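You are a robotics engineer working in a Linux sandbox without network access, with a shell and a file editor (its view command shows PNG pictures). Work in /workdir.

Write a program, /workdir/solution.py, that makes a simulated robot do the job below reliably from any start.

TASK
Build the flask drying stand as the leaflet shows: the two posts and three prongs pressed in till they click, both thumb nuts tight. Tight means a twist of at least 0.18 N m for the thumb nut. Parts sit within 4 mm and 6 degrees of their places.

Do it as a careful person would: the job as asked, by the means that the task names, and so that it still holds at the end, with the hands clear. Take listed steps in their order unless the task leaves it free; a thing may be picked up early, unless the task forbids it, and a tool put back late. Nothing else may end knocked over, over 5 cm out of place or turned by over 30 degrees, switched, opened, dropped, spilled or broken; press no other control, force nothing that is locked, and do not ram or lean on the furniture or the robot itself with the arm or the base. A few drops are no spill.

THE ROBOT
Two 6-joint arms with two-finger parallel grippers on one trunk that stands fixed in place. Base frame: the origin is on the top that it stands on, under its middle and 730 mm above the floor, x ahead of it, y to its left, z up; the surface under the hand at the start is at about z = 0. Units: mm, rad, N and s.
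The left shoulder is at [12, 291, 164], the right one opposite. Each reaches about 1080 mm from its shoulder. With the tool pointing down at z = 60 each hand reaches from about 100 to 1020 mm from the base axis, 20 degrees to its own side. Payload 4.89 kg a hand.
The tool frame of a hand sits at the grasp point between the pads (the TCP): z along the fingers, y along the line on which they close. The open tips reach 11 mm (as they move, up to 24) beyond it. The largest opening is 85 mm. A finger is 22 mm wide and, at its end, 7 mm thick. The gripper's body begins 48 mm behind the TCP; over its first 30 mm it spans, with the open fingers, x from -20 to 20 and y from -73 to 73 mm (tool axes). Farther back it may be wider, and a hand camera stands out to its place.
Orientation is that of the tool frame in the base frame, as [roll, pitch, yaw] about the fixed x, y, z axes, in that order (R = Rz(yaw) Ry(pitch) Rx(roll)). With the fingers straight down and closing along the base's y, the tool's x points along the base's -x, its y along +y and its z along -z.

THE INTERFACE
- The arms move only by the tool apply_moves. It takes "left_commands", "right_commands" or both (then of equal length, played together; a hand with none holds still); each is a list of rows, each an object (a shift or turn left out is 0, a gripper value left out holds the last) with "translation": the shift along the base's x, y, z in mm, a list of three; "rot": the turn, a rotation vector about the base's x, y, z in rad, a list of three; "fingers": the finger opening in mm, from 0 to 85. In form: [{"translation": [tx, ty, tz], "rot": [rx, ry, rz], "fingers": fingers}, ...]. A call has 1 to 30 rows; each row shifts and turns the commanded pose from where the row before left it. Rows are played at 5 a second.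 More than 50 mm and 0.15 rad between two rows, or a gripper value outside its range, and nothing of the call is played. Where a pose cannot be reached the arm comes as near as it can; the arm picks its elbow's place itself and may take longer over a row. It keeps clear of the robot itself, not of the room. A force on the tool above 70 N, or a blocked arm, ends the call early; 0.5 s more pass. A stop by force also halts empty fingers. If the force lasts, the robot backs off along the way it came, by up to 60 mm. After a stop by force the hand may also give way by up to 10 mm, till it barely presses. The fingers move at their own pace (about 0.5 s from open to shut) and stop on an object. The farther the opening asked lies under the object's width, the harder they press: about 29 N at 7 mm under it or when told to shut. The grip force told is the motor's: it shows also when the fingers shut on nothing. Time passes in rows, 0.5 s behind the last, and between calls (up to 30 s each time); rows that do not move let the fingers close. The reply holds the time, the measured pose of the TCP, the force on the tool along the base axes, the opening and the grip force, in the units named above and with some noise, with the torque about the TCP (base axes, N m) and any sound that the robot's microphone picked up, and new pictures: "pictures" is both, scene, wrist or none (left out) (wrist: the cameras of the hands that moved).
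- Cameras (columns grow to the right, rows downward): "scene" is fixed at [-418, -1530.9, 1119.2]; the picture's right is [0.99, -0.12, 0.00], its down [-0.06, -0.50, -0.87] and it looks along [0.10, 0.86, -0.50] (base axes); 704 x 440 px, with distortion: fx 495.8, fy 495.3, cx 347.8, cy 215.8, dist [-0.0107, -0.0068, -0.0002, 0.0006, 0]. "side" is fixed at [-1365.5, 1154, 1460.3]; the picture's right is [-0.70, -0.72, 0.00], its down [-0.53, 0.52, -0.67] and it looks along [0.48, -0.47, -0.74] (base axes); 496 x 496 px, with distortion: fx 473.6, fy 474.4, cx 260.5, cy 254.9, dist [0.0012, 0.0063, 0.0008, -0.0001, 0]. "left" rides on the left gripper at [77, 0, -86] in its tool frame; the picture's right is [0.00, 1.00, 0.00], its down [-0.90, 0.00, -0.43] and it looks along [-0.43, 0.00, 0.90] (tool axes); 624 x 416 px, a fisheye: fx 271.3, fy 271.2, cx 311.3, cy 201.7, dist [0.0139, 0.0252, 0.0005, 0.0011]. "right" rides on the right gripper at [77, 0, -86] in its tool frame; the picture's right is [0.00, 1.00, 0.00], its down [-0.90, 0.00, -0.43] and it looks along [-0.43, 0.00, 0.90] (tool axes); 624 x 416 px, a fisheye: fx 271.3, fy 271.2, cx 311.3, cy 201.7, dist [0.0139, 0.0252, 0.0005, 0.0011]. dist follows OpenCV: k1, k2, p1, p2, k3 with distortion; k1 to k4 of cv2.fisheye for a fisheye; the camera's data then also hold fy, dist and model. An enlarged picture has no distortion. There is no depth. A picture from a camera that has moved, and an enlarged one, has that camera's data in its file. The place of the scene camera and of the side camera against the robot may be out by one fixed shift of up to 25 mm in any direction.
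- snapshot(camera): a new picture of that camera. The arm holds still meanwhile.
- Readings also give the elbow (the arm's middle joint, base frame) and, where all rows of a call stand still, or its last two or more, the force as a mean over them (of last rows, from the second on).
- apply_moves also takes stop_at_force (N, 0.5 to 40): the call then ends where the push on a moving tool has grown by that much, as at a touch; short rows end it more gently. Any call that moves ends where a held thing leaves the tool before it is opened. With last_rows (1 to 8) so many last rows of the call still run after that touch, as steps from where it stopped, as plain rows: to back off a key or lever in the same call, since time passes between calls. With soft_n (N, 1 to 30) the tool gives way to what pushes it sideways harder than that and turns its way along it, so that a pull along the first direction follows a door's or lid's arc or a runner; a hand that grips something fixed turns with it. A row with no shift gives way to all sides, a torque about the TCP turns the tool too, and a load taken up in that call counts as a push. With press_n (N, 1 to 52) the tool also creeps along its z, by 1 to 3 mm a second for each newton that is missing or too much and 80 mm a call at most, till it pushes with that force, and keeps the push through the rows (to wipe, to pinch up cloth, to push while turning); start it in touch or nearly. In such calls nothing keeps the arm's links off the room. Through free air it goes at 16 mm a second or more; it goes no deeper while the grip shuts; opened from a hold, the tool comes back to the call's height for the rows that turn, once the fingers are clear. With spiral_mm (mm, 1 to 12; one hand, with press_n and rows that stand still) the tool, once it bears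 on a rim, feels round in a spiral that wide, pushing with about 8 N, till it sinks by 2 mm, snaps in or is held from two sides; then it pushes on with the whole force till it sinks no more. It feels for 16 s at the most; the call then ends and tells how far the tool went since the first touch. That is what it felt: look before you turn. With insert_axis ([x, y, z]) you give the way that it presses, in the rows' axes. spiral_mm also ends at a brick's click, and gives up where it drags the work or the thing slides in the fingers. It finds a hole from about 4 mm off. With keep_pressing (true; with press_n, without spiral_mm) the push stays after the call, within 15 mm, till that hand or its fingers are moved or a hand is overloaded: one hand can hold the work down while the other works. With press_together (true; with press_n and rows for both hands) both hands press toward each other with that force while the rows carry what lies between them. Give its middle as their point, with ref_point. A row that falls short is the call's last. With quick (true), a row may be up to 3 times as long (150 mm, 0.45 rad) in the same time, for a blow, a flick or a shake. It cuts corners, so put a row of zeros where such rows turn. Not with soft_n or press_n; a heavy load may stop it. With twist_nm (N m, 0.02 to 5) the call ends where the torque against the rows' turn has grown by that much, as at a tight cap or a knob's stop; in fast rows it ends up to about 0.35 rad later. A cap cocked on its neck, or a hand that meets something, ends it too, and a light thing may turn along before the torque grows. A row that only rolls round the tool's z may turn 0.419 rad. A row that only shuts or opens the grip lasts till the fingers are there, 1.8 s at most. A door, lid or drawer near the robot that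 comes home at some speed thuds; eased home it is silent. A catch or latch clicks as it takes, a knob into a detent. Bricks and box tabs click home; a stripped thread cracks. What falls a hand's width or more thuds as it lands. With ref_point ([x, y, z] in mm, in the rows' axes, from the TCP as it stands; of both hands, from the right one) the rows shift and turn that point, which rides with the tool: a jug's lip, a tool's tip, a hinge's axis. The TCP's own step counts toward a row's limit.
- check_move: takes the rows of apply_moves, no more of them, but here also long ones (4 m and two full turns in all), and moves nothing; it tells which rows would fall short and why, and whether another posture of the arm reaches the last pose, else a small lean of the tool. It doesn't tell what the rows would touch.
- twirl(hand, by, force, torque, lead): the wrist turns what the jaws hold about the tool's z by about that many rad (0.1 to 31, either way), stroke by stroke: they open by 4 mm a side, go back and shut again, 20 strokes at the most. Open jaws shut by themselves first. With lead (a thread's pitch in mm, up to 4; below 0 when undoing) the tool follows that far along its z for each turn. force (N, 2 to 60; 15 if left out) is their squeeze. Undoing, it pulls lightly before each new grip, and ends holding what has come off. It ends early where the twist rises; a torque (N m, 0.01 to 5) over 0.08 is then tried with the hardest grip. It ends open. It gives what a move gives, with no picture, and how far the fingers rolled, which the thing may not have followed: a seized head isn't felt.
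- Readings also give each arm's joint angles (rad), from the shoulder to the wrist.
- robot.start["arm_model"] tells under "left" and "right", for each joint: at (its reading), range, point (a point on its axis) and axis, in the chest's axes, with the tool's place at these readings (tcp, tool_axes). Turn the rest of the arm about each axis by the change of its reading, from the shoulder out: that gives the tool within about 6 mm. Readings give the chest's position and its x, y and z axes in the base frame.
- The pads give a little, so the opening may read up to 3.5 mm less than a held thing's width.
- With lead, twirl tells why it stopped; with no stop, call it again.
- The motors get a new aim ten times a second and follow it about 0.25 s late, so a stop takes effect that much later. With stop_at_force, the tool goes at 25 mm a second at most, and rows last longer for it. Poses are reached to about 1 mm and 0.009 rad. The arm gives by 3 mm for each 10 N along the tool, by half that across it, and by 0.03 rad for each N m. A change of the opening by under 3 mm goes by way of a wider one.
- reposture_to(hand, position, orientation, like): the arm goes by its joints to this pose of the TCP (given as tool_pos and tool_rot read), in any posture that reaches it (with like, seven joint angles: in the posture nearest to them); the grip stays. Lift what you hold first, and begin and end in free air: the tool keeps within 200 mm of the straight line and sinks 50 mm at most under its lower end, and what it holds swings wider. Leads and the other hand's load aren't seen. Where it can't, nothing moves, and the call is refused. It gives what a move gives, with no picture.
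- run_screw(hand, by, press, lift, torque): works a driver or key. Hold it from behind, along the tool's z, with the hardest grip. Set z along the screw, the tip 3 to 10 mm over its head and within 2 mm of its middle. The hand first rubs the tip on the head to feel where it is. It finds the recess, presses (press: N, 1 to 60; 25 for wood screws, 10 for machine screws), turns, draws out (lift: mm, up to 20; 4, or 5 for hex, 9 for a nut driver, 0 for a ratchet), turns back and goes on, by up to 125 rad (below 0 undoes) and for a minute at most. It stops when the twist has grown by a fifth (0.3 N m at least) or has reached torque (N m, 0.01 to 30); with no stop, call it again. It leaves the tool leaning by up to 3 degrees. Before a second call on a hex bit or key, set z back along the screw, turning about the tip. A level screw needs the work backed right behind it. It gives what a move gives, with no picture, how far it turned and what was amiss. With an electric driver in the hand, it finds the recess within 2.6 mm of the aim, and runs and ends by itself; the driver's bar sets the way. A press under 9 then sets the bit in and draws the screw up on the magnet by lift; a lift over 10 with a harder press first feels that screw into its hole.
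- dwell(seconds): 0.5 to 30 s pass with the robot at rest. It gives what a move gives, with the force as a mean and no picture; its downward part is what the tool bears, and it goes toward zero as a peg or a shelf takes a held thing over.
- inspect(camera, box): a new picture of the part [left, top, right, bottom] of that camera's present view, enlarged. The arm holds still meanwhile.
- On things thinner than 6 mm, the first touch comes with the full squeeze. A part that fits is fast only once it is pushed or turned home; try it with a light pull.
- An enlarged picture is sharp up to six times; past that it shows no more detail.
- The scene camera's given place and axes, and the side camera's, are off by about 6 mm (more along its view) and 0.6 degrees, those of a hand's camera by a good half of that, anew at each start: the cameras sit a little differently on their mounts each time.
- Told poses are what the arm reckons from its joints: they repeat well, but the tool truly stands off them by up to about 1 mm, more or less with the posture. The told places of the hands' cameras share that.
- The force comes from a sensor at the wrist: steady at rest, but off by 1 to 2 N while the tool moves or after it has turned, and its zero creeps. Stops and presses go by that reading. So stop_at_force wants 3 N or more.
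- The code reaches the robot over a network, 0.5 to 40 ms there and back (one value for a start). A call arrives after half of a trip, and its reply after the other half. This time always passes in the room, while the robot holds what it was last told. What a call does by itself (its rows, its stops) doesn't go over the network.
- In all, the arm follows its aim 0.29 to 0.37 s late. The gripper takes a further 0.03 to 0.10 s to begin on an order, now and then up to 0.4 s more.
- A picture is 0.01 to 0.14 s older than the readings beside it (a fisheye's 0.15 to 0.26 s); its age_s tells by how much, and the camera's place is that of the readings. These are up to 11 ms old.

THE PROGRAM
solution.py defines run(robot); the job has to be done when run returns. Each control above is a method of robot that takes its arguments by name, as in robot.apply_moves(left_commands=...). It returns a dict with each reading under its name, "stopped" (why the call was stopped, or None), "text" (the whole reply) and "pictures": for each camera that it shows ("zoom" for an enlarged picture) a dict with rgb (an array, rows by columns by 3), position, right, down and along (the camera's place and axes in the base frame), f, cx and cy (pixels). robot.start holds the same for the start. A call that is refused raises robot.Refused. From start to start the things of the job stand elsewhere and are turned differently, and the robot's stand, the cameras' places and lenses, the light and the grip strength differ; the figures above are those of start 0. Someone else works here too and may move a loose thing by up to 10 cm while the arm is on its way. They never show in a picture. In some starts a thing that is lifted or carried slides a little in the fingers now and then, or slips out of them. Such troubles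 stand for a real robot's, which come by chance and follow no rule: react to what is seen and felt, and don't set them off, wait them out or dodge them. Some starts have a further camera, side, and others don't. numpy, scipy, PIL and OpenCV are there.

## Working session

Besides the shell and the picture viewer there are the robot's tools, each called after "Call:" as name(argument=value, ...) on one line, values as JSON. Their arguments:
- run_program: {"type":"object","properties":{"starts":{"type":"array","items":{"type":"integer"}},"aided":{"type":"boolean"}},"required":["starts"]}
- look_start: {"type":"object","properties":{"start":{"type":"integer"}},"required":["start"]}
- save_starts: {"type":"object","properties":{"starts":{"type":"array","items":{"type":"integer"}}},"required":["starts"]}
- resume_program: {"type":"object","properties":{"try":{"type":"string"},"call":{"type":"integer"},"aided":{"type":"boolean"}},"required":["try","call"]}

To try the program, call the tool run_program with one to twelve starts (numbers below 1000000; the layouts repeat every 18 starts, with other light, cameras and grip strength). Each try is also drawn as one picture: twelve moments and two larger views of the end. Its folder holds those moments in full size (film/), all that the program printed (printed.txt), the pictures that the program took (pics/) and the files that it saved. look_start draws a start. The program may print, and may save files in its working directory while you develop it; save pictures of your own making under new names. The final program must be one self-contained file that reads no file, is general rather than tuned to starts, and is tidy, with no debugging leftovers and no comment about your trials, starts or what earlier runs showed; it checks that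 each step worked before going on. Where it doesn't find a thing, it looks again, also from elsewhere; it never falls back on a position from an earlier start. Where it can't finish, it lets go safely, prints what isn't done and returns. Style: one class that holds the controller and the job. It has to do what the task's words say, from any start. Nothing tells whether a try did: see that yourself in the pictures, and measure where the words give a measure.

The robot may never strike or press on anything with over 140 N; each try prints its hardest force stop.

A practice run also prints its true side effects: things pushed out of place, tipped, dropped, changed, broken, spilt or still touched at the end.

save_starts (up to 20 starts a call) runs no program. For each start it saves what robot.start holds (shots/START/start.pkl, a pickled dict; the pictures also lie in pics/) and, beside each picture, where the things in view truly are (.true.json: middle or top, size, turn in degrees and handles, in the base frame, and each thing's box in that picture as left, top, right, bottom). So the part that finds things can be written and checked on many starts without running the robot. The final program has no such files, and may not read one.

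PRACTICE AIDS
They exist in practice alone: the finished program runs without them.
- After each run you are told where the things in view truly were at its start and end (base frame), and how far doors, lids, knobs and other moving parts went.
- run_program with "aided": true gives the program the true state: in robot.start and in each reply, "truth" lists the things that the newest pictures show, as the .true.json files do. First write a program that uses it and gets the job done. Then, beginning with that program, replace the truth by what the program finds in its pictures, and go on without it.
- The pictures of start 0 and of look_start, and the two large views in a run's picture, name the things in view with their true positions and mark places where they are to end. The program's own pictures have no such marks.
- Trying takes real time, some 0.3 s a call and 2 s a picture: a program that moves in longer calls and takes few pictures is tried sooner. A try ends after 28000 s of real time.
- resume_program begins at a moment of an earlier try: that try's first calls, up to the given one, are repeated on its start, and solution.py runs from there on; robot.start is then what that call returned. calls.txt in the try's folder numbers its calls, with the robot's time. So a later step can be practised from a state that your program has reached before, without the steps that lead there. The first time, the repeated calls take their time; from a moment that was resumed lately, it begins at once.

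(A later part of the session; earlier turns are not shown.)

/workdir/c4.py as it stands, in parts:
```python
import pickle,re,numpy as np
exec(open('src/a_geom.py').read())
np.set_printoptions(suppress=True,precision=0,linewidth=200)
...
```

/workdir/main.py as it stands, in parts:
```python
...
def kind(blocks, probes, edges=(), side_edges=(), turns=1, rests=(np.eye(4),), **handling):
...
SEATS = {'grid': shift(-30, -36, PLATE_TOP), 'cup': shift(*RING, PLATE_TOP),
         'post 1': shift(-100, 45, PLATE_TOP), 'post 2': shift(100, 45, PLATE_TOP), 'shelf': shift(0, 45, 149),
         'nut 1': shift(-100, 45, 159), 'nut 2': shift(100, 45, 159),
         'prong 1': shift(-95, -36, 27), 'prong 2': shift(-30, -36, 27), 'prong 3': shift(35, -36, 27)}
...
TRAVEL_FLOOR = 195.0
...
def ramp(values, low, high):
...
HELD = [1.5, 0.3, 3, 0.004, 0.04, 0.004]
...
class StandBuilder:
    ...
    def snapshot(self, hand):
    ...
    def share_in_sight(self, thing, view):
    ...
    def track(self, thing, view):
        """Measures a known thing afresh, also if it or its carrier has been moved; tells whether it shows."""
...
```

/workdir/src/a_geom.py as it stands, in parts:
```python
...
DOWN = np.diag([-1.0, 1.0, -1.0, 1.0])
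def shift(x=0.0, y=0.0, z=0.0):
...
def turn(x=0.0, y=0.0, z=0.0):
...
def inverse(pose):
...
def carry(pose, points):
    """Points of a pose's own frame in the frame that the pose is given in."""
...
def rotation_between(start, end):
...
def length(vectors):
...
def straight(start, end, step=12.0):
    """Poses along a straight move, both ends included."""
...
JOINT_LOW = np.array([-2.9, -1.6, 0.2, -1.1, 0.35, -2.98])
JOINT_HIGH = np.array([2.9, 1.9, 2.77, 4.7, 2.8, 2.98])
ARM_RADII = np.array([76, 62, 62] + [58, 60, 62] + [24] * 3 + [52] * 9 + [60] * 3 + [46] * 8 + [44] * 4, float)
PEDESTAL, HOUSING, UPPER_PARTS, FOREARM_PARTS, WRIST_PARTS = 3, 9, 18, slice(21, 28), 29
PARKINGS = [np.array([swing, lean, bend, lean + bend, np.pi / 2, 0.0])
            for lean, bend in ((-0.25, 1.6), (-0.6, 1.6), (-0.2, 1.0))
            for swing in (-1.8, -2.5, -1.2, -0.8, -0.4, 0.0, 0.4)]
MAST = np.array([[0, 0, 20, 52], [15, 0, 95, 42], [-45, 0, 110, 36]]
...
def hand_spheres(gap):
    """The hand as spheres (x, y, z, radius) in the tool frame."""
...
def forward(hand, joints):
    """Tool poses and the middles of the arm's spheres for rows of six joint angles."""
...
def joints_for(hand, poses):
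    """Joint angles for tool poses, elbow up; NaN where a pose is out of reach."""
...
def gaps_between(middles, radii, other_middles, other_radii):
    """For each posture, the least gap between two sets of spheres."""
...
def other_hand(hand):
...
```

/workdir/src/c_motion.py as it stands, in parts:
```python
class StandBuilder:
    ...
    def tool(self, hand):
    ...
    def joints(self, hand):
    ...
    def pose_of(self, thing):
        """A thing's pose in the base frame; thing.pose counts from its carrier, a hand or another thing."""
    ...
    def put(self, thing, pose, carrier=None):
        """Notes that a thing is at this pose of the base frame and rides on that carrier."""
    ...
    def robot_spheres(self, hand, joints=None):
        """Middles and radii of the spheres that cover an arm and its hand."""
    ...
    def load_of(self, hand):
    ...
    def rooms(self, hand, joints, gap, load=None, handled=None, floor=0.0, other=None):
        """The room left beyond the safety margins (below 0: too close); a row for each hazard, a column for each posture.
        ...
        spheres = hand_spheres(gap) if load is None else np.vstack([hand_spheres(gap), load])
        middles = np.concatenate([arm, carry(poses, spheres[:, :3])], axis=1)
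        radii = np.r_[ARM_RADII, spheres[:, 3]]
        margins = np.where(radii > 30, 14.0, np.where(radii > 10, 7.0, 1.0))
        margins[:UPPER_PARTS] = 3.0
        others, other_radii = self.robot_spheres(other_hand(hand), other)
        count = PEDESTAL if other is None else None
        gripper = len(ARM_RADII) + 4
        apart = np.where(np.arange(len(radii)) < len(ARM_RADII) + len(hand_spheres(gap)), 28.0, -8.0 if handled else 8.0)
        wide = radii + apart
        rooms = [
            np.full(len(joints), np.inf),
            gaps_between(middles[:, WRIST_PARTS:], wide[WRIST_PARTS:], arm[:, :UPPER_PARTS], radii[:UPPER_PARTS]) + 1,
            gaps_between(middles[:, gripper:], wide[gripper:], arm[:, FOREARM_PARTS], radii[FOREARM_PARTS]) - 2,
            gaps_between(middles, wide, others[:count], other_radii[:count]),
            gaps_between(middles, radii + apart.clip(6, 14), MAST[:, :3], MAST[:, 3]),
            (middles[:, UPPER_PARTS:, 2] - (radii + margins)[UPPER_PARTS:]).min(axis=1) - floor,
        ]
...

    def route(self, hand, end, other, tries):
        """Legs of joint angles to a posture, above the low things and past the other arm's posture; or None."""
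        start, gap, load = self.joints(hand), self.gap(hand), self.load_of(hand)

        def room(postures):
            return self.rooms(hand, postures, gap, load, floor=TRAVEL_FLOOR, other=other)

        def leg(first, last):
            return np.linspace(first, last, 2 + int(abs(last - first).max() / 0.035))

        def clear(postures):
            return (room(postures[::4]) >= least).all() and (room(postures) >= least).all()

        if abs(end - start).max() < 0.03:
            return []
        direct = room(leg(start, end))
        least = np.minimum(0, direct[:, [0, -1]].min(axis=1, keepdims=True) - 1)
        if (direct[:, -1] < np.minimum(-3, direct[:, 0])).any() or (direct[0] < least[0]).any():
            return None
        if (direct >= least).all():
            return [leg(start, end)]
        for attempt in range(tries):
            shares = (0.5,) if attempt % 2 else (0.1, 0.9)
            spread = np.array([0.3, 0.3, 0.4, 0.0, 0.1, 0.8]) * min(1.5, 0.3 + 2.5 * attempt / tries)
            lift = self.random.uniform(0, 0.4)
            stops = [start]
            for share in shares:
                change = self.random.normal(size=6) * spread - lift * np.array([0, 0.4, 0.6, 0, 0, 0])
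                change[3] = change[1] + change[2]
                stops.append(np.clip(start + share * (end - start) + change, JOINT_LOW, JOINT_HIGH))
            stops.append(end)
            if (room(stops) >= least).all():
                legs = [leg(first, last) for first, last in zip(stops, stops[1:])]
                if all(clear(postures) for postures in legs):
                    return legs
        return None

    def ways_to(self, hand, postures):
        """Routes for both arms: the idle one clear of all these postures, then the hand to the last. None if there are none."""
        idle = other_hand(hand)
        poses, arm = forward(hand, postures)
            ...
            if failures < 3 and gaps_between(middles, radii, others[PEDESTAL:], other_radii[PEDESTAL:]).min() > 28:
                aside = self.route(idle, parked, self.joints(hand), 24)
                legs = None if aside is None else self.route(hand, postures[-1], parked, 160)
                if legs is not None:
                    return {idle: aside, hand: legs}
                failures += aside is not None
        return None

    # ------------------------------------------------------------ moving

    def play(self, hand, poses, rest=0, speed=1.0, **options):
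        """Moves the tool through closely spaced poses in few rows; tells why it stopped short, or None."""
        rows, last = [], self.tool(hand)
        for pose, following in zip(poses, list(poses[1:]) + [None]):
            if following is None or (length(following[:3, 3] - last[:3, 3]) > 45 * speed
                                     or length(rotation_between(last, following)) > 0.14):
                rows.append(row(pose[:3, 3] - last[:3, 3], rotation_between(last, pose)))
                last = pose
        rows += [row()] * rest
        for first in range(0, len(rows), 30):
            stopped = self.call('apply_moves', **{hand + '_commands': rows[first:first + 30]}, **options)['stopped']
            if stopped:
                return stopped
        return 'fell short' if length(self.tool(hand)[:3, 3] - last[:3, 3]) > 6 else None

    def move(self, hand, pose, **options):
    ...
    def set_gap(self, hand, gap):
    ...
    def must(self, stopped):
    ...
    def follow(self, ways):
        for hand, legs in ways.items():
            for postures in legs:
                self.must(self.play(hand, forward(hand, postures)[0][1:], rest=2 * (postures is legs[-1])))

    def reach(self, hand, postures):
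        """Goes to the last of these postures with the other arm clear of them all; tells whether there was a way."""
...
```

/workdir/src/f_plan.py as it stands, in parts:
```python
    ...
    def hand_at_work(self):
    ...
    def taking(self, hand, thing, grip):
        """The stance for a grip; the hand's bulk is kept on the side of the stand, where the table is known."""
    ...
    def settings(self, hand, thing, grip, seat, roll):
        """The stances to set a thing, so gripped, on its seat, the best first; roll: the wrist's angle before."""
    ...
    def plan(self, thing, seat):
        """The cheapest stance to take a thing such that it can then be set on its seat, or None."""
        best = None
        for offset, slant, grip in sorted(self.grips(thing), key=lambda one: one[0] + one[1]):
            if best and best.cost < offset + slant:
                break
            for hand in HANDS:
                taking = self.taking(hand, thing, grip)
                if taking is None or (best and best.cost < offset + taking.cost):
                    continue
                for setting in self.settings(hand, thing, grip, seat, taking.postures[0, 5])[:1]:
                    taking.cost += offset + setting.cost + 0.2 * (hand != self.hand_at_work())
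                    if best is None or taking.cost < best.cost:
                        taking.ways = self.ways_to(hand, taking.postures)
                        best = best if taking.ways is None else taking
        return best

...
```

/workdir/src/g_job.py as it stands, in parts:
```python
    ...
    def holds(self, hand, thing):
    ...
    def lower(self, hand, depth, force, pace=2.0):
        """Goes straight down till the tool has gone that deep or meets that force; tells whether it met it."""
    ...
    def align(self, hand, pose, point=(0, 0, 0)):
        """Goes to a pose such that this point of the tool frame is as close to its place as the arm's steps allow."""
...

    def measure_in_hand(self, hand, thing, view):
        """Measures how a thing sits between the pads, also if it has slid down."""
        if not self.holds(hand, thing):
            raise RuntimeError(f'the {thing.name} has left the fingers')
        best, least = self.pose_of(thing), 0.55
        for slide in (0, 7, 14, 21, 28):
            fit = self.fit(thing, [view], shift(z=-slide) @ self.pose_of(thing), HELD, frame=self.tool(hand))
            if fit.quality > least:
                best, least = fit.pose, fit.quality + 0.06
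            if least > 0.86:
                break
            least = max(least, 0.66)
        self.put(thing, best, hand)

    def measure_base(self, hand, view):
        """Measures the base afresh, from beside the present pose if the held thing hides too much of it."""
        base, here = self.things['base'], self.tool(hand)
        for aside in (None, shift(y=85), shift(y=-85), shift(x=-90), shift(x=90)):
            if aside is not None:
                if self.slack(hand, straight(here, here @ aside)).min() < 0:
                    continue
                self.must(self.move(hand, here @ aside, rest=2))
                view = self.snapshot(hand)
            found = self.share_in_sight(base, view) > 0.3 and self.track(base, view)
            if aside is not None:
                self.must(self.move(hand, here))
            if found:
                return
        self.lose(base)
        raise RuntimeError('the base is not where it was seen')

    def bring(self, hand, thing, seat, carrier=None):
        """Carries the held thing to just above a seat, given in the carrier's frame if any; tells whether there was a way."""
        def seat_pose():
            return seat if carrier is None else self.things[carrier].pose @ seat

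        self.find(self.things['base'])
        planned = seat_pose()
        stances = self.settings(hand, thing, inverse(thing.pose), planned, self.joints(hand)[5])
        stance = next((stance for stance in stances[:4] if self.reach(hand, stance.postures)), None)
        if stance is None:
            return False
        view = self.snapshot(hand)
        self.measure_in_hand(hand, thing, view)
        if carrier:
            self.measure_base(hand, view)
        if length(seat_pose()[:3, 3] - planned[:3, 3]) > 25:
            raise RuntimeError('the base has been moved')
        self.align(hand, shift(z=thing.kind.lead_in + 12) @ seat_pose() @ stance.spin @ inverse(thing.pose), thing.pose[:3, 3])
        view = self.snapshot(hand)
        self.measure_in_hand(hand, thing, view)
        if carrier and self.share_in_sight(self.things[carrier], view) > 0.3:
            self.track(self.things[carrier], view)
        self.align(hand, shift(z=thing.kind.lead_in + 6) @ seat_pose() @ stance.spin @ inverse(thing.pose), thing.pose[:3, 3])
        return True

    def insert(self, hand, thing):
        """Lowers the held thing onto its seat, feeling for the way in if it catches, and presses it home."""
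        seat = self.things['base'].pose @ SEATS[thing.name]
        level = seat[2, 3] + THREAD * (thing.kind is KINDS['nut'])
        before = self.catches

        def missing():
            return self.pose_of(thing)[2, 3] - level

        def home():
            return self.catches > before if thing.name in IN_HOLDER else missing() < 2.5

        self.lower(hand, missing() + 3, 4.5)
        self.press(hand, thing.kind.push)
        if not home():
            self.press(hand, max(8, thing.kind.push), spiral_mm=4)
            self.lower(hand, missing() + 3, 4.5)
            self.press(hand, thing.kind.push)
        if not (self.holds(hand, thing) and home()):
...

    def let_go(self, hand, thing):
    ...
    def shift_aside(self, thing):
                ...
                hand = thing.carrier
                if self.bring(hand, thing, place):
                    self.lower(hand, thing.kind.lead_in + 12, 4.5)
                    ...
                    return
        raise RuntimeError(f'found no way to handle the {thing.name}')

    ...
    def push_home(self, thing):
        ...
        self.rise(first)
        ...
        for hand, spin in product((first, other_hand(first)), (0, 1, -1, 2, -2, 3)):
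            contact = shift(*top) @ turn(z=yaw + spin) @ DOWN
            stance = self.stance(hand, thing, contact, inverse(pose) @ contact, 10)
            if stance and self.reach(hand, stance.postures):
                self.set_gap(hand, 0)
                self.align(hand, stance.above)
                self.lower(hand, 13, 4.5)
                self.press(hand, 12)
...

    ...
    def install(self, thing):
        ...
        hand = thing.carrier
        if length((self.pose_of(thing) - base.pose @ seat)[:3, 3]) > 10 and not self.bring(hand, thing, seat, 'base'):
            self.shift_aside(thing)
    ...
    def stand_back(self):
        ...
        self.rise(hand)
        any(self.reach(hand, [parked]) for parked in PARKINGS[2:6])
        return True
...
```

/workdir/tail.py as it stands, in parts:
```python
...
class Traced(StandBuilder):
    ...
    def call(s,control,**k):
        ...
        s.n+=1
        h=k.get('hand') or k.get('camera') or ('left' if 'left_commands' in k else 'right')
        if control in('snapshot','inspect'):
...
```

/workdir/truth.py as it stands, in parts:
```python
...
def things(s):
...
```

```bash
cd /workdir && python3 - <<'E'
def sub(path,old,new):
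    s=open(path).read(); assert s.count(old)==1,(path,old); open(path,'w').write(s.replace(old,new))
sub('src/a_geom.py','''            for lean, bend in ((-0.25, 1.6), (-0.6, 1.6), (-0.2, 1.0))
            for swing in (-1.8, -2.5, -1.2, -0.8, -0.4, 0.0, 0.4)]''','''            for swings in ((-1.8, -2.3, -2.75, -1.2), (-0.8, -0.4, 0.0, 0.4))
            for lean, bend in ((-0.25, 1.6), (0.3, 0.7), (-0.2, 1.0), (-0.6, 1.6)) for swing in swings]''')
c='src/c_motion.py'
sub(c,'''        apart = np.where(np.arange(len(radii)) < len(ARM_RADII) + len(hand_spheres(gap)), 28.0, -8.0 if handled else 8.0)
''','''        apart = np.where(np.arange(len(radii)) < len(ARM_RADII) + len(hand_spheres(gap)), 28.0, -8.0 if handled else 20.0)
''')
s=open(c).read()
a=s.index("    def route(self"); b=s.index("    # ------------------------------------------------------------ moving")
s=s[:a]+'''    def route(self, hand, end, other, tries):
        """Legs of joint angles to a posture, above the low things and past the other arm's posture; or None.

        It gives the other arm and the mast a wide berth if it can, and nothing less room than its two ends do.
        """
        start, gap, load = self.joints(hand), self.gap(hand), self.load_of(hand)

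        def room(postures):
            return self.rooms(hand, postures, gap, load, floor=TRAVEL_FLOOR, other=other)

        def leg(first, last):
            return np.linspace(first, last, 2 + int(abs(last - first).max() / 0.035))

        if abs(end - start).max() < 0.03:
            return []
        direct = room(leg(start, end))
        at_ends = direct[:, [0, -1]].min(axis=1, keepdims=True) - 1
        if (direct[:, -1] < np.minimum(-3, direct[:, 0])).any() or direct[0].min() < min(0, at_ends[0, 0]):
            return None
        for berth, attempt in product((30, 0), range(tries // 2)):
            least = np.minimum(at_ends, berth * np.isin(np.arange(len(direct)), (3, 4))[:, None])
            spread = np.array([0.3, 0.3, 0.4, 0.0, 0.1, 0.8]) * min(1.5, 0.2 + 5 * attempt / tries)
            stops = [start]
            for share in () if attempt == 0 else (self.random.uniform(0.3, 0.7),) if attempt % 2 else (0.1, 0.9):
                change = self.random.normal(size=6) * spread - self.random.uniform(0, 0.4) * np.array([0, 0.4, 0.6, 0, 0, 0])
                change[3] = change[1] + change[2]
                stops.append(np.clip(start + share * (end - start) + change, JOINT_LOW + 0.1, JOINT_HIGH - 0.1))
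            stops.append(end)
            legs = [leg(first, last) for first, last in zip(stops, stops[1:])]
            if all((room(postures) >= least).all() for postures in (stops, np.vstack(legs)[::5], *legs)):
                return legs
        return None

    def ways_to(self, hand, postures):
        """Routes for both arms: the idle one clear of all these postures, then the hand to the last; or None."""
        idle = other_hand(hand)
        poses, arm = forward(hand, postures)
        spheres = hand_spheres(85)
        middles, radii = np.concatenate([arm, carry(poses, spheres[:, :3])], axis=1), np.r_[ARM_RADII, spheres[:, 3]]
        parkings, failures = PARKINGS + [self.joints(idle)], 0
        gaps = [gaps_between(middles, radii, *(part[PEDESTAL:] for part in self.robot_spheres(idle, parked))).min()
                for parked in parkings]
        liking = np.minimum(gaps, 100) - np.arange(len(parkings))
        liking[-1] += 45 * (parkings[-1][0] < -1)
        for index in np.argsort(-liking):
            if failures < 3 and gaps[index] > 28:
                aside = self.route(idle, parkings[index], self.joints(hand), 30)
                legs = None if aside is None else self.route(hand, postures[-1], parkings[index], 200)
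                if legs is not None:
                    return SimpleNamespace(routes={idle: aside, hand: legs}, gap=gaps[index])
                failures += aside is not None
        return None

'''+s[b:]
s=s.replace("for hand, legs in ways.items():","for hand, legs in ways.routes.items():")
s=s.replace('''        return 'fell short' if length(self.tool(hand)[:3, 3] - last[:3, 3]) > 6 else None
''','''        for _ in range(2):
            if length(self.tool(hand)[:3, 3] - last[:3, 3]) < 6:
                return None
            self.call('dwell', seconds=0.5)
        return 'it fell short'
''')
open(c,'w').write(s)
sub('src/f_plan.py','''                        best = best if taking.ways is None else taking
''','''                        if taking.ways:
                            taking.cost += 2 * (1 - ramp(taking.ways.gap, 28, 90))
                            best = min(best or taking, taking, key=lambda stance: stance.cost)
''')
p='src/g_job.py'
s=open(p).read()
a=s.index("    def measure_in_hand"); b=s.index("    def measure_base")
s=s[:a]+'''    def measure_in_hand(self, hand, thing, view):
        """Measures how a thing sits between the pads, also if it has slid or swivelled; tells whether it shows there."""
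        if not self.holds(hand, thing):
            raise RuntimeError(f'the {thing.name} has left the fingers')
        pose, pads = self.pose_of(thing), self.tool(hand) @ shift(z=18)
        guesses = [shift(z=-slide) @ pose for slide in (0, 7, 14, 21, 28)]
        guesses += [pads @ turn(y=way * angle) @ inverse(pads) @ pose for angle in (0.1, 0.2, 0.3) for way in (-1, 1)]
        least, quality = 0.55, 0.0
        for guess in guesses:
            fit = self.fit(thing, [view], guess, HELD, frame=self.tool(hand))
            if fit.quality > least:
                self.put(thing, fit.pose, hand)
            quality = max(quality, fit.quality)
            least = max(0.66, quality + 0.06)
            if quality > 0.8:
                break
        return quality > 0.35

'''+s[b:]
a=s.index("    def bring"); b=s.index("    def insert")
s=s[:a]+'''    def carry_to(self, hand, thing, seat):
        """Carries the held thing to high above a seat; gives the stance for setting it down, or None if there is none."""
        stances = self.settings(hand, thing, inverse(thing.pose), seat, self.joints(hand)[5])
        return next((stance for stance in stances[:4] if self.reach(hand, stance.postures)), None)

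    def bring(self, hand, thing):
        """Brings the held part to just above its seat; tells whether it is held such that this could be done."""
        base, seat = self.things['base'], SEATS[thing.name]
        for _ in range(3):
            stance = self.carry_to(hand, thing, base.pose @ seat)
            if stance is None:
                return False
            view = self.snapshot(hand)
            if not self.measure_in_hand(hand, thing, view):
                return False
            self.measure_base(hand, view)
            contact = base.pose @ seat @ stance.spin @ inverse(thing.pose)
            if length((contact - stance.contact)[:3, 3]) < 35 and length(rotation_between(contact, stance.contact)) < 0.1:
                break
        else:
            raise RuntimeError(f'the {thing.name} and its seat keep moving')
        for height in (12, 6):
            above = shift(z=thing.kind.lead_in + height) @ base.pose @ seat @ stance.spin
            self.align(hand, above @ inverse(thing.pose), thing.pose[:3, 3])
            if height > 6:
                view = self.snapshot(hand)
                self.measure_in_hand(hand, thing, view)
                if self.share_in_sight(base, view) > 0.3:
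                    self.track(base, view)
        return True

'''+s[b:]
a=s.index("                if self.bring(hand, thing, place):"); b=s.index("        raise RuntimeError(f'found no way to handle")
s=s[:a]+'''                stance = self.carry_to(hand, thing, place)
                if stance:
                    self.must(self.move(hand, shift(z=110) @ stance.contact))
                    self.lower(hand, 113, 4.5, pace=4)
                    self.put(thing, place @ stance.spin)
                    self.let_go(hand, thing)
                    return
'''+s[b:]
s=s.replace("not self.bring(hand, thing, seat, 'base')","not self.bring(hand, thing)")
a=s.index("            contact = shift(*top)"); b=s.index("                self.lower(hand, 13, 4.5)")
s=s[:a]+'''            contact = shift(*top) @ turn(z=yaw + spin) @ DOWN
            postures = joints_for(hand, straight(contact, shift(z=max(20, 232 - top[2])) @ contact))
            if self.rooms(hand, postures, 0, handled=thing.name).min() > 0 and self.reach(hand, postures):
                self.set_gap(hand, 0)
                self.align(hand, shift(z=10) @ contact)
'''+s[b:]
s=s.replace("for parked in PARKINGS[2:6])","for parked in PARKINGS[3::13])")
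open(p,'w').write(s)
sub('tail.py',"        h=k.get('hand') or k.get('camera') or ('left' if 'left_commands' in k else 'right')","        h=k.get('hand') or k.get('camera') or ('left' if 'left_commands' in k else 'right' if 'right_commands' in k else s.hand_at_work())")
E
sed -i 's/if tl>1 or goal is not S: out.append(.*$/if tl>1 or goal is not S or p.ways.gap<90 or p.grip[0,3]**2>100: out.append("%s %s t%.0f x%.0f gap%.0f%s"%(name,h[0],tl,p.grip[0,3],p.ways.gap,"" if goal is S else " aside"))/' fk.py
(python3 fk.py 0 > p1_0.txt 2>&1 & python3 fk.py 1 > p1_1.txt 2>&1; wait); cat p1_0.txt p1_1.txt
```

```text
0 [] rows 931 8s [-1.8  -0.25  1.6 ] [-1.2  -0.25  1.6 ]
2 ['nut 1 r t30 x-0 gap290 aside', 'prong 3 r t15 x0 gap549'] rows 775 16s [-2.3  0.3  0.7] [-1.2  -0.25  1.6 ]
4 ['grid r t0 x-60 gap102', 'cup l t0 x0 gap71'] rows 980 7s [-1.8  -0.25  1.6 ] [-1.2  -0.25  1.6 ]
6 [] rows 1060 9s [-1.8  -0.25  1.6 ] [-1.2  -0.25  1.6 ]
8 ['grid r t0 x0 gap75'] rows 930 8s [-1.8  -0.25  1.6 ] [-1.2  -0.25  1.6 ]
10 ['nut 1 l t15 x0 gap71 aside'] rows 962 9s [-1.2  -0.25  1.6 ] [-2.75  0.3   0.7 ]
12 [] rows 1101 8s [-1.2  -0.25  1.6 ] [-2.75  0.3   0.7 ]
14 ['grid r t0 x60 gap104'] rows 937 8s [-1.8  -0.25  1.6 ] [-1.2  -0.25  1.6 ]
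16 [] rows 921 10s [-1.8  -0.25  1.6 ] [-1.2  -0.25  1.6 ]
1 [] rows 935 10s [-1.8  -0.25  1.6 ] [-1.2  -0.25  1.6 ]
3 [] rows 929 9s [-1.8  -0.25  1.6 ] [-1.2  -0.25  1.6 ]
5 ['shelf l t0 x-60 gap432'] rows 891 10s [-1.8  -0.25  1.6 ] [-1.2  -0.25  1.6 ]
7 ['nut 1 l t0 x0 gap82'] rows 861 10s [-1.2  -0.25  1.6 ] [-2.75  0.3   0.7 ]
9 ['grid r t0 x30 gap91', 'nut 2 l t15 x0 gap388 aside'] rows 963 10s [-1.2  -0.25  1.6 ] [-2.3  0.3  0.7]
11 ['nut 1 l t15 x0 gap64 aside'] rows 943 6s [-1.8  -0.25  1.6 ] [-1.2  -0.25  1.6 ]
13 [] rows 904 9s [-1.8  -0.25  1.6 ] [-1.2  -0.25  1.6 ]
15 ['grid l t15 x-30 gap368'] rows 922 9s [ 0.35 -0.57  2.01] [-2.75 -0.25  1.6 ]
17 ['grid r t0 x0 gap78'] rows 873 8s [-1.8  -0.25  1.6 ] [-1.2  -0.25  1.6 ]
```

```bash
cd /workdir && ls && cat mk.sh && wc -l src/*.py tail.py && ls runs | tail -30
```

```text
__pycache__
b1.py
b2.py
c1.py
c2.py
c3.py
c4.py
d1.py
d2.py
d3.py
d3_0.pkl
d3_1.pkl
d3r.py
d4.py
dv.py
e1.py
feat.pkl
fk.py
g1.py
g2.py
g3.py
geo.py
kin.py
lg.sh
lib0.py
main.py
mk.sh
mont.py
mv.py
p1.py
p1_0.txt
p1_1.txt
p2.py
p3.py
pics
q.py
runs
sh.py
shots
solution.py
src
src_v1
start0
t_survey.py
tail.py
truth.py
v
#!/bin/bash
# mk.sh [final | resume RUN CALL] ; extra.py (if there) is appended to dev builds
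cd /workdir; cat src/*.py > main.py
if [ "$1" = final ]; then cp main.py solution.py; else cat main.py tail.py > solution.py; [ -f extra.py ] && cat extra.py >> solution.py; fi
if [ "$1" = resume ]; then python3 -c "
import pickle,glob
m=pickle.load(open(glob.glob('runs/$2*')[0]+'/marks.pkl','rb')); print('RESUME=%r'%pickle.dumps(m[$3]))" >> solution.py; fi
python3 -m py_compile solution.py && wc -l solution.py
  193 src/a_geom.py
  139 src/b_parts.py
  278 src/b_vision.py
  242 src/c_motion.py
   87 src/d_see.py
  138 src/e_find.py
   88 src/f_plan.py
  356 src/g_job.py
   68 tail.py
 1589 total
011_start0
012_start0
013_start19
014_start21
014_start22
014_start23
014_start24
014_start26
014_start27
014_start28
014_start30
014_start32
014_start33
014_start34
014_start35
015_start0
016_start1
016_start10
016_start11
016_start12
016_start2
016_start3
016_start4
016_start5
016_start6
016_start7
016_start8
016_start9
017_start10
017_start3
```

```bash
cd /workdir && cat src/a_geom.py src/b_parts.py
```

```text
"""Builds the flask drying stand with two arms and their hand cameras.

Order of the leaflet: grid, cup, two posts, shelf, two thumb nuts, three prongs.
Each part is found in a picture, gripped, measured in the hand, felt into its
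place and checked there. Lengths are mm, angles rad, poses 4 x 4 matrices.
"""
from itertools import product
from types import SimpleNamespace

import cv2
import numpy as np
from scipy.ndimage import map_coordinates
from scipy.spatial.transform import Rotation

# ---------------------------------------------------------------- geometry

UP = np.array([0.0, 0.0, 1.0])
DOWN = np.diag([-1.0, 1.0, -1.0, 1.0])


def shift(x=0.0, y=0.0, z=0.0):
    pose = np.eye(4)
    pose[:3, 3] = x, y, z
    return pose


def turn(x=0.0, y=0.0, z=0.0):
    pose = np.eye(4)
    pose[:3, :3] = cv2.Rodrigues(np.array([x, y, z], float))[0]
    return pose


def inverse(pose):
    return np.linalg.inv(pose)


def carry(pose, points):
    """Points of a pose's own frame in the frame that the pose is given in."""
    points = np.asarray(points, float)
    if pose.ndim == 2:
        return points @ pose[:3, :3].T + pose[:3, 3]
    return points @ pose[:, :3, :3].transpose(0, 2, 1) + pose[:, None, :3, 3]


def rotation_between(start, end):
    return Rotation.from_matrix(end[:3, :3] @ start[:3, :3].T).as_rotvec()


def length(vectors):
    return np.linalg.norm(vectors, axis=-1)


def unit(vectors):
    return vectors / (length(vectors)[..., None] + 1e-12)


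def straight(start, end, step=12.0):
    """Poses along a straight move, both ends included."""
    travel, twist = end[:3, 3] - start[:3, 3], rotation_between(start, end)
    count = max(1, int(np.ceil(max(length(travel), 330 * length(twist)) / step)))
    share = np.linspace(0, 1, count + 1)[:, None]
    poses = np.tile(start, (count + 1, 1, 1))
    poses[:, :3, :3] = Rotation.from_rotvec(share * twist).as_matrix() @ start[:3, :3]
    poses[:, :3, 3] += share * travel
    return poses


def block(x, y, low, high, half_x, half_y=None, corner=0.0):
    """An upright prism with rounded corners; round if only one half width is given."""
    if half_y is None:
        half_y = corner = half_x
    return x, y, low, high, half_x, half_y, corner


def rim(x, y, z, half_x, half_y=None, corner=0.0):
    """Points round a level rounded rectangle or circle."""
    if half_y is None:
        half_y = corner = half_x
    angle = (np.arange(48) // 12 + np.arange(48) % 12 / 11) * np.pi / 2
    side = np.repeat([[1, 1], [-1, 1], [-1, -1], [1, -1]], 12, axis=0)
    flat = side * [half_x - corner, half_y - corner] + corner * np.c_[np.cos(angle), np.sin(angle)]
    return np.unique(np.c_[flat + [x, y], np.full(48, z)].round(6), axis=0)


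def distance_to_blocks(points, pose, blocks):
    """Distance from each point to the nearest of a thing's blocks (below 0 inside)."""
    x, y, low, high, half_x, half_y, corner = np.array(blocks, float).T
    local = carry(inverse(pose), points.reshape(-1, 3))
    out_x = abs(local[:, :1] - x) - half_x + corner
    out_y = abs(local[:, 1:2] - y) - half_y + corner
    out_z = abs(local[:, 2:] - (low + high) / 2) - (high - low) / 2
    flat = np.hypot(np.maximum(out_x, 0), np.maximum(out_y, 0)) - corner
    distance = np.hypot(np.maximum(flat, 0), np.maximum(out_z, 0))
    return distance.min(axis=1).reshape(points.shape[:-1])


# ---------------------------------------------------------------- the robot's shape

HANDS = ('left', 'right')
MIRROR = {'left': np.array([1.0, -1.0, 1.0]), 'right': np.ones(3)}
SHOULDER = np.array([60.0, -420.0, 164.0])
UPPER_ARM, FOREARM, WRIST_OFFSET, WRIST_LINK, HAND_LENGTH = 425.0, 392.0, 134.0, 100.0, 242.0
JOINT_LOW = np.array([-2.9, -1.6, 0.2, -1.1, 0.35, -2.98])
JOINT_HIGH = np.array([2.9, 1.9, 2.77, 4.7, 2.8, 2.98])
ARM_RADII = np.array([76, 62, 62] + [58, 60, 62] + [24] * 3 + [52] * 9 + [60] * 3 + [46] * 8 + [44] * 4, float)
PEDESTAL, HOUSING, UPPER_PARTS, FOREARM_PARTS, WRIST_PARTS = 3, 9, 18, slice(21, 28), 29
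PARKINGS = [np.array([swing, lean, bend, lean + bend, np.pi / 2, 0.0])
            for swings in ((-1.8, -2.3, -2.75, -1.2), (-0.8, -0.4, 0.0, 0.4))
            for lean, bend in ((-0.25, 1.6), (0.3, 0.7), (-0.2, 1.0), (-0.6, 1.6)) for swing in swings]
MAST = np.array([[0, 0, 20, 52], [15, 0, 95, 42], [-45, 0, 110, 36]]
                + [[20 - 0.19 * z, 0, z, 26] for z in range(130, 1000, 25)], float)


def finger_reach(gap):
    """How far the finger tips stand beyond the TCP at this opening."""
    return np.sqrt(57.1 ** 2 - (gap / 2 - 4.9) ** 2) - 32


def hand_spheres(gap):
    """The hand as spheres (x, y, z, radius) in the tool frame."""
    tip, half = finger_reach(gap), gap / 2
    spheres = [[0, 0, z, 43] for z in (-255, -215, -180, -145, -112)]
    spheres += [[-46, 0, -105, 24], [50, 0, -112, 14], [85, 0, -103, 22]]
    for side in (-1, 1):
        spheres += [[0, side * 24, -72, 27], [0, side * (58 + 0.12 * gap), -72, 17],
                    [0, side * (half + 24), tip - 52, 16], [0, side * (half + 9), tip - 47, 13],
                    [0, side * (41 + 0.31 * gap), tip / 2 - 62, 16]]
        spheres += [[x, side * (half + out), tip - back, radius] for x in (-6, 6)
                    for out, back, radius in ((4, 5.5, 5.5), (5, 14, 6.5), (7, 23, 7.5), (8, 33, 8))]
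    return np.array(spheres, float)


def forward(hand, joints):
    """Tool poses and the middles of the arm's spheres for rows of six joint angles."""
    q = np.atleast_2d(joints).T[:, :, None]
    out = np.hstack([np.cos(q[0]), np.sin(q[0]), 0 * q[0]])
    across = np.cross(UP, out)
    shoulder = SHOULDER + 0 * out
    elbow = shoulder + UPPER_ARM * (out * np.sin(q[1]) + UP * np.cos(q[1]))
    cuff = elbow + FOREARM * (out * np.sin(q[1] + q[2]) + UP * np.cos(q[1] + q[2]))
    pitch = q[1] + q[2] - q[3]
    back = UP * np.sin(pitch) - out * np.cos(pitch)
    knuckle = cuff + WRIST_OFFSET * across
    z = np.sin(q[4]) * np.cross(back, across) + np.cos(q[4]) * across
    x = np.cos(q[5]) * back + np.sin(q[5]) * np.cross(z, back)
    tcp = knuckle - WRIST_LINK * back + HAND_LENGTH * z
    middles = [shoulder + UP * rise for rise in (-134, -70, 10)]
    middles += [shoulder + across * offset for offset in (70, 115, 155)]
    middles += [shoulder + 193 * across + 42 * (out * np.sin(angle) - UP * np.cos(angle)) for angle in (-0.9, 0, 0.9)]
    middles += [shoulder + 138 * across + t * (elbow - shoulder) for t in np.linspace(0.1, 0.9, 9)]
    middles += [elbow + across * offset for offset in (145, 75, 7)]
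    middles += [elbow + 7 * across + t * (cuff - elbow) for t in np.linspace(0.12, 0.9, 8)]
    middles += [cuff, cuff + 65 * across, knuckle + 8 * back, knuckle - 50 * back]
    mirror = MIRROR[hand]
    poses = np.tile(np.eye(4), (len(out), 1, 1))
    poses[:, :3] = np.stack([x * mirror, np.cross(z * mirror, x * mirror), z * mirror, tcp * mirror], axis=2)
    return poses, np.stack(middles, axis=1) * mirror


def joints_for(hand, poses):
    """Joint angles for tool poses, elbow up; NaN where a pose is out of reach."""
    poses = poses.reshape(-1, 4, 4)
    x, z, tcp = (poses[:, :3, column] * MIRROR[hand] for column in (0, 2, 3))
    wrist = tcp - HAND_LENGTH * z - SHOULDER
    with np.errstate(invalid='ignore'):
        swing = np.arctan2(wrist[:, 1], wrist[:, 0]) - np.arcsin(WRIST_OFFSET / length(wrist[:, :2]))
        out = np.c_[np.cos(swing), np.sin(swing), 0 * swing]
        across = np.cross(UP, out)
        back = unit(np.cross(across, z))
        knuckle = wrist + WRIST_LINK * back
        far, high = (knuckle * out).sum(axis=1), knuckle[:, 2]
        bend = np.arccos((far ** 2 + high ** 2 - UPPER_ARM ** 2 - FOREARM ** 2) / (2 * UPPER_ARM * FOREARM))
        lean = np.arctan2(far, high) - np.arctan2(FOREARM * np.sin(bend), UPPER_ARM + FOREARM * np.cos(bend))
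        pitch = np.arctan2(back[:, 2], -(back * out).sum(axis=1))
        joints = np.c_[swing, lean, bend, lean + bend - pitch, np.arccos((z * across).sum(axis=1)),
                       np.arctan2((x * np.cross(z, back)).sum(axis=1), (x * back).sum(axis=1))]
        joints[~((joints > JOINT_LOW) & (joints < JOINT_HIGH)).all(axis=1)] = np.nan
    return joints


def gaps_between(middles, radii, other_middles, other_radii):
    """For each posture, the least gap between two sets of spheres."""
    square = ((middles ** 2).sum(axis=-1)[..., None] + (other_middles ** 2).sum(axis=-1)[..., None, :]
              - 2 * middles @ np.swapaxes(other_middles, -1, -2))
    return (np.sqrt(np.maximum(square, 0)) - radii[:, None] - other_radii).min(axis=(1, 2))


def other_hand(hand):
    return HANDS[hand == 'left']


def row(travel=(0, 0, 0), twist=(0, 0, 0)):
    return {'translation': [float(value) for value in travel], 'rot': [float(value) for value in twist]}


# ---------------------------------------------------------------- the things of the job
#
# Each kind has its origin under its middle, z up as it stands in the finished stand.
# blocks: its bulk. probes: groups of points that show a colour. edges: convex outlines,
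# each with the cue that tells its inside from its outside. turns: its symmetry about z.
# rests: the ways it can lie on the table. width, spots: where the pads take it.
# lead_in: how far above its seat it meets the stand. push: the force that seats it.

def points(xs, ys, zs):
    return np.array(list(product(xs, ys, zs)), float)


def hull(*rims):
    return np.vstack(rims)


def kind(blocks, probes, edges=(), side_edges=(), turns=1, rests=(np.eye(4),), **handling):
    corners = np.vstack([rim(x, y, z, a, b, corner) for x, y, low, high, a, b, corner in blocks for z in (low, high)])
    rests = [shift(z=rest[2, 3] - carry(rest, corners)[:, 2].min()) @ rest for rest in rests]
    return SimpleNamespace(blocks=blocks, probes=probes, edges=list(edges), side_edges=list(side_edges or edges), turns=turns,
                           rests=rests, corners=corners, middle=(corners.min(axis=0) + corners.max(axis=0)) / 2, **handling)


SQUARE_SOCKETS = ((-100, 45), (100, 45))
ROUND_SOCKETS = ((-95, -36), (-30, -36), (35, -36))
RING = (97, -36)
PLATE_TOP = 24.0
PRONG_TIP = hull(rim(0, 0, 102, 6.5), *[rim(0, 0, 124.5 + 4 * np.sin(angle), 2.5 + 4 * np.cos(angle))
                                       for angle in np.linspace(0, np.pi / 2, 5)])
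UPRIGHT, ON_SIDE, UPSIDE_DOWN = np.eye(4), turn(y=np.pi / 2), turn(y=np.pi)

KINDS = {
    'leaflet': kind(
        [block(0, z / 4, 0, z + 30, 212, 98 - z / 4) for z in range(0, 265, 30)],
        [('pale', carry(shift(y=-94) @ turn(x=-0.47), points(xs, [0], zs)))
         for xs, zs in ((range(-190, 60, 38), [10]), ([-200], [30, 70, 110]), ([200], [30, 70, 110]),
                        (range(-150, 151, 50), [70, 110, 150]))]
        + [('deep', carry(shift(y=-94) @ turn(x=-0.47), points([98, 118, 138, 158], [0], [26, 40])))]
        + [('wood', points(range(-190, 191, 38), [-108], [0]))]
        + [('wood', points([x], [-98, -90, -82], [0])) for x in (-226, 226)]),
    'base': kind(
        [block(0, 0, 0, PLATE_TOP, 130, 75, 3), block(*RING, 0, 33, 28)]
        + [block(x, y, 0, 52, 11.2, 11.2, 5) for x, y in SQUARE_SOCKETS]
        + [block(x, y, 0, 40, 8.9) for x, y in ROUND_SOCKETS],
        [('pale', np.vstack([points([-65, -20, 20, 65], [8, 35, 66], [24]), points([-121, 121], [8], [24]),
                             points([-120, -62, 2, 60], [-67], [24])])),
         ('dark', np.array([[x, y, 42] for x, y in SQUARE_SOCKETS] + [[x, y, 33] for x, y in ROUND_SOCKETS], float))],
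        [(hull(*[rim(x, y, z, 11.15, 11.15, 5) for z in (24, 52)]), 'dark') for x, y in SQUARE_SOCKETS]
        + [(hull(rim(x, y, 24, 8.9), rim(x, y, 38.3, 8.9), rim(x, y, 39.8, 7.9)), 'dark') for x, y in ROUND_SOCKETS]
        + [(hull(rim(*RING, 24, 28), rim(*RING, 33, 28)), 'dark'),
           (hull(*[rim(0, 0, z, 130, 75, 2) for z in (1, 23.5)]), 'cool')]),
    'holder': kind([block(0, 0, 0, 19, 125, 25)], []),
    'grid': kind(
        [block(0, 0, 0, 10, 91, 28)],
        [('green', np.vstack([points([-65, 0, 65], [-19, 19], [10]), points([-87, -32, 32, 87], [-24, 24], [10])]))],
        [(hull(rim(0, 0, 0, 91, 28), rim(0, 0, 10, 91, 28)), 'green')]
        + [(rim(x, 0, 10, 9.45), 'gap in green') for x in (-65, 0, 65)],
        turns=2, width=56, spots=[(x, 0, 5) for x in (0, -30, 30, -60, 60)], lead_in=16, push=6),
    'shelf': kind(
        [block(0, 0, 0, 10, 118, 28)],
        [('pale', np.vstack([points([-111, -88, 88, 111], [-20, 20], [10]), points([-44, 0, 44], [-24, 24], [10])]))],
        [(rim(0, 0, 10, 118, 28), 'white')] + [(rim(x, 0, 9.8, 3.5), 'gap in white') for x in (-100, 100)]
        + [(rim(12.5 * k, 0, 10, 1.9, 20.8), 'gap in white') for k in (-6, -3, 0, 3, 6)],
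        turns=2, width=56, spots=[(x, 0, 5) for x in (0, -30, 30, -60, 60)], lead_in=21, push=6),
    'cup': kind(
        [block(0, 0, 0, 70, 24)],
        [('blue', rim(0, 0, 68, 20)[::4]), ('deep', points([-10, 10], [-10, 10], [50, 66]))],
        [(rim(0, 0, 69.6, 24), 'blue'), (rim(0, 0, 69.6, 21), 'gap in white')],
        [(rim(0, 0, 69.6, 24), 'blue'), (rim(0, 0, 69.6, 21), 'gap in white'),
         (hull(rim(0, 0, 0.5, 24), rim(0, 0, 69.6, 24)), 'blue')],
        turns=12, width=48, spots=[(0, 0, 60)], lead_in=9, push=6),
    'nut': kind(
        [block(0, 0, 0, 18, 14)],
        [('dark', np.vstack([rim(0, 0, 10, 10)[::6], [[0, 0, 10]]]))],
        [(hull(rim(0, 0, 0.7, 13.8), rim(0, 0, 17.2, 13.8)), 'dark')],
        turns=12, width=28, spots=[(0, 0, 9)], lead_in=5, push=5),
    'post': kind(
        [block(0, 0, 0, 125, 7, 7, 1), block(0, 0, 125, 146, 3)],
        [('pale', np.vstack([points([-4, 4], [-4, 4], [125]), [[0, 0, 132]]]))],
        [(rim(0, 0, 125, 7, 7, 1), 'cool'), (hull(rim(0, 0, 131, 2.9), rim(0, 0, 144.5, 2.9), rim(0, 0, 146, 2)), None)],
        [(rim(0, 0, 125, 7, 7, 1), None), (hull(rim(0, 0, 125, 2.9), rim(0, 0, 144.5, 2.9), rim(0, 0, 146, 2)), None),
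         (hull(rim(0, 0, 0, 7, 7, 1), rim(0, 0, 125, 7, 7, 1)), None)],
        turns=4, rests=[shift(z=5)], width=14, spots=[(0, 0, 110)], lead_in=28, push=12),
    'prong': kind(
        [block(0, 0, 0, 102, 4), block(0, 0, 12.7, 25, 7.7), block(0, 0, 102, 128.5, 6.5)],
        [('green', points([0], [0], [110, 116, 122])), ('not green', rim(0, 0, 116, 24)[::6]),
         ('dark', rim(0, 0, 20, 5)[::8])],
        [(PRONG_TIP, 'green')],
        [(PRONG_TIP, 'green'), (hull(rim(0, 0, 12.7, 7.7), rim(0, 0, 24, 7.7), rim(0, 0, 25, 6.7)), 'dark')],
        turns=12, rests=[shift(z=6)], width=13.5, spots=[(0, 0, 122), (0, 0, 130)], lead_in=13, push=10),
}

IN_HOLDER = {'post 1': shift(-100, 0, 5), 'post 2': shift(-50, 0, 5),
             'prong 1': shift(0, 0, 6), 'prong 2': shift(50, 0, 6), 'prong 3': shift(100, 0, 6)}
NAMES = ['leaflet', 'base', 'holder', 'grid', 'shelf', 'cup', 'nut 1', 'nut 2'] + list(IN_HOLDER)
SEATS = {'grid': shift(-30, -36, PLATE_TOP), 'cup': shift(*RING, PLATE_TOP),
         'post 1': shift(-100, 45, PLATE_TOP), 'post 2': shift(100, 45, PLATE_TOP), 'shelf': shift(0, 45, 149),
         'nut 1': shift(-100, 45, 159), 'nut 2': shift(100, 45, 159),
         'prong 1': shift(-95, -36, 27), 'prong 2': shift(-30, -36, 27), 'prong 3': shift(35, -36, 27)}
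THREAD, STROKE, TIGHT, TWIST_AIM = 6.4, 2.6, 0.21, 0.3
ATTEMPTS = 6
SHIFT_STEP, TURN_STEP = 1.05, 0.0087
OPENING = 18.0
TILTS = np.radians(np.arange(-90, 91, 15))
LOOKOUTS = [(420, -150, 180), (400, -150, -90), (450, -400, -150), (330, -50, 90), (200, 200, 180), (400, -150, 0)]
TABLE = (-220.0, 780.0, -720.0, 840.0)
TRAVEL_FLOOR = 195.0
UNSEEN_ZONES = {'leaflet': [block(600, 0, 0, 270, 190, 430)],
                'holder': [block(330, y, 0, 155, 100, 170) for y in (-440, 440)]}


def span(blocks):
    """Radius of a ball about a thing's origin that holds all its blocks."""
    return max(np.sqrt((abs(x) + a) ** 2 + (abs(y) + b) ** 2 + high ** 2) for x, y, _, high, a, b, _ in blocks)


def spheres_of(shape, pose):
    """Spheres (x, y, z, radius) that fill a thing at this pose."""
    spheres = []
    for x, y, low, high, half_x, half_y, _ in shape.blocks:
        half = np.array([half_x, half_y, (high - low) / 2])
        radius = half.min()
        axes = [np.linspace(radius - size, size - radius, 1 + int(np.ceil((size - radius) / max(radius, 9))))
                for size in half]
        middles = carry(pose, points(*axes) + [x, y, (low + high) / 2])
        spheres.append(np.c_[middles, np.full(len(middles), radius + 1)])
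    return np.vstack(spheres)


def surround(shape, rest):
    """Probes of bare table round a thing that rests on it in this way."""
    corners = carry(rest, shape.corners)
    low, high = corners.min(axis=0), corners.max(axis=0)
    half = (high - low)[:2] / 2 + 7 + min(high[2], 30) / 4
    around = [[x * half[0], side * half[1]] for x in (-0.6, 0, 0.6) for side in (-1, 1)]
    around += [[side * half[0], y * half[1]] for y in (-0.6, 0, 0.6) for side in (-1, 1)]
    return 'wood', np.c_[around + (low + high)[:2] / 2, np.full(12, min(high[2] / 2, 10))]
```

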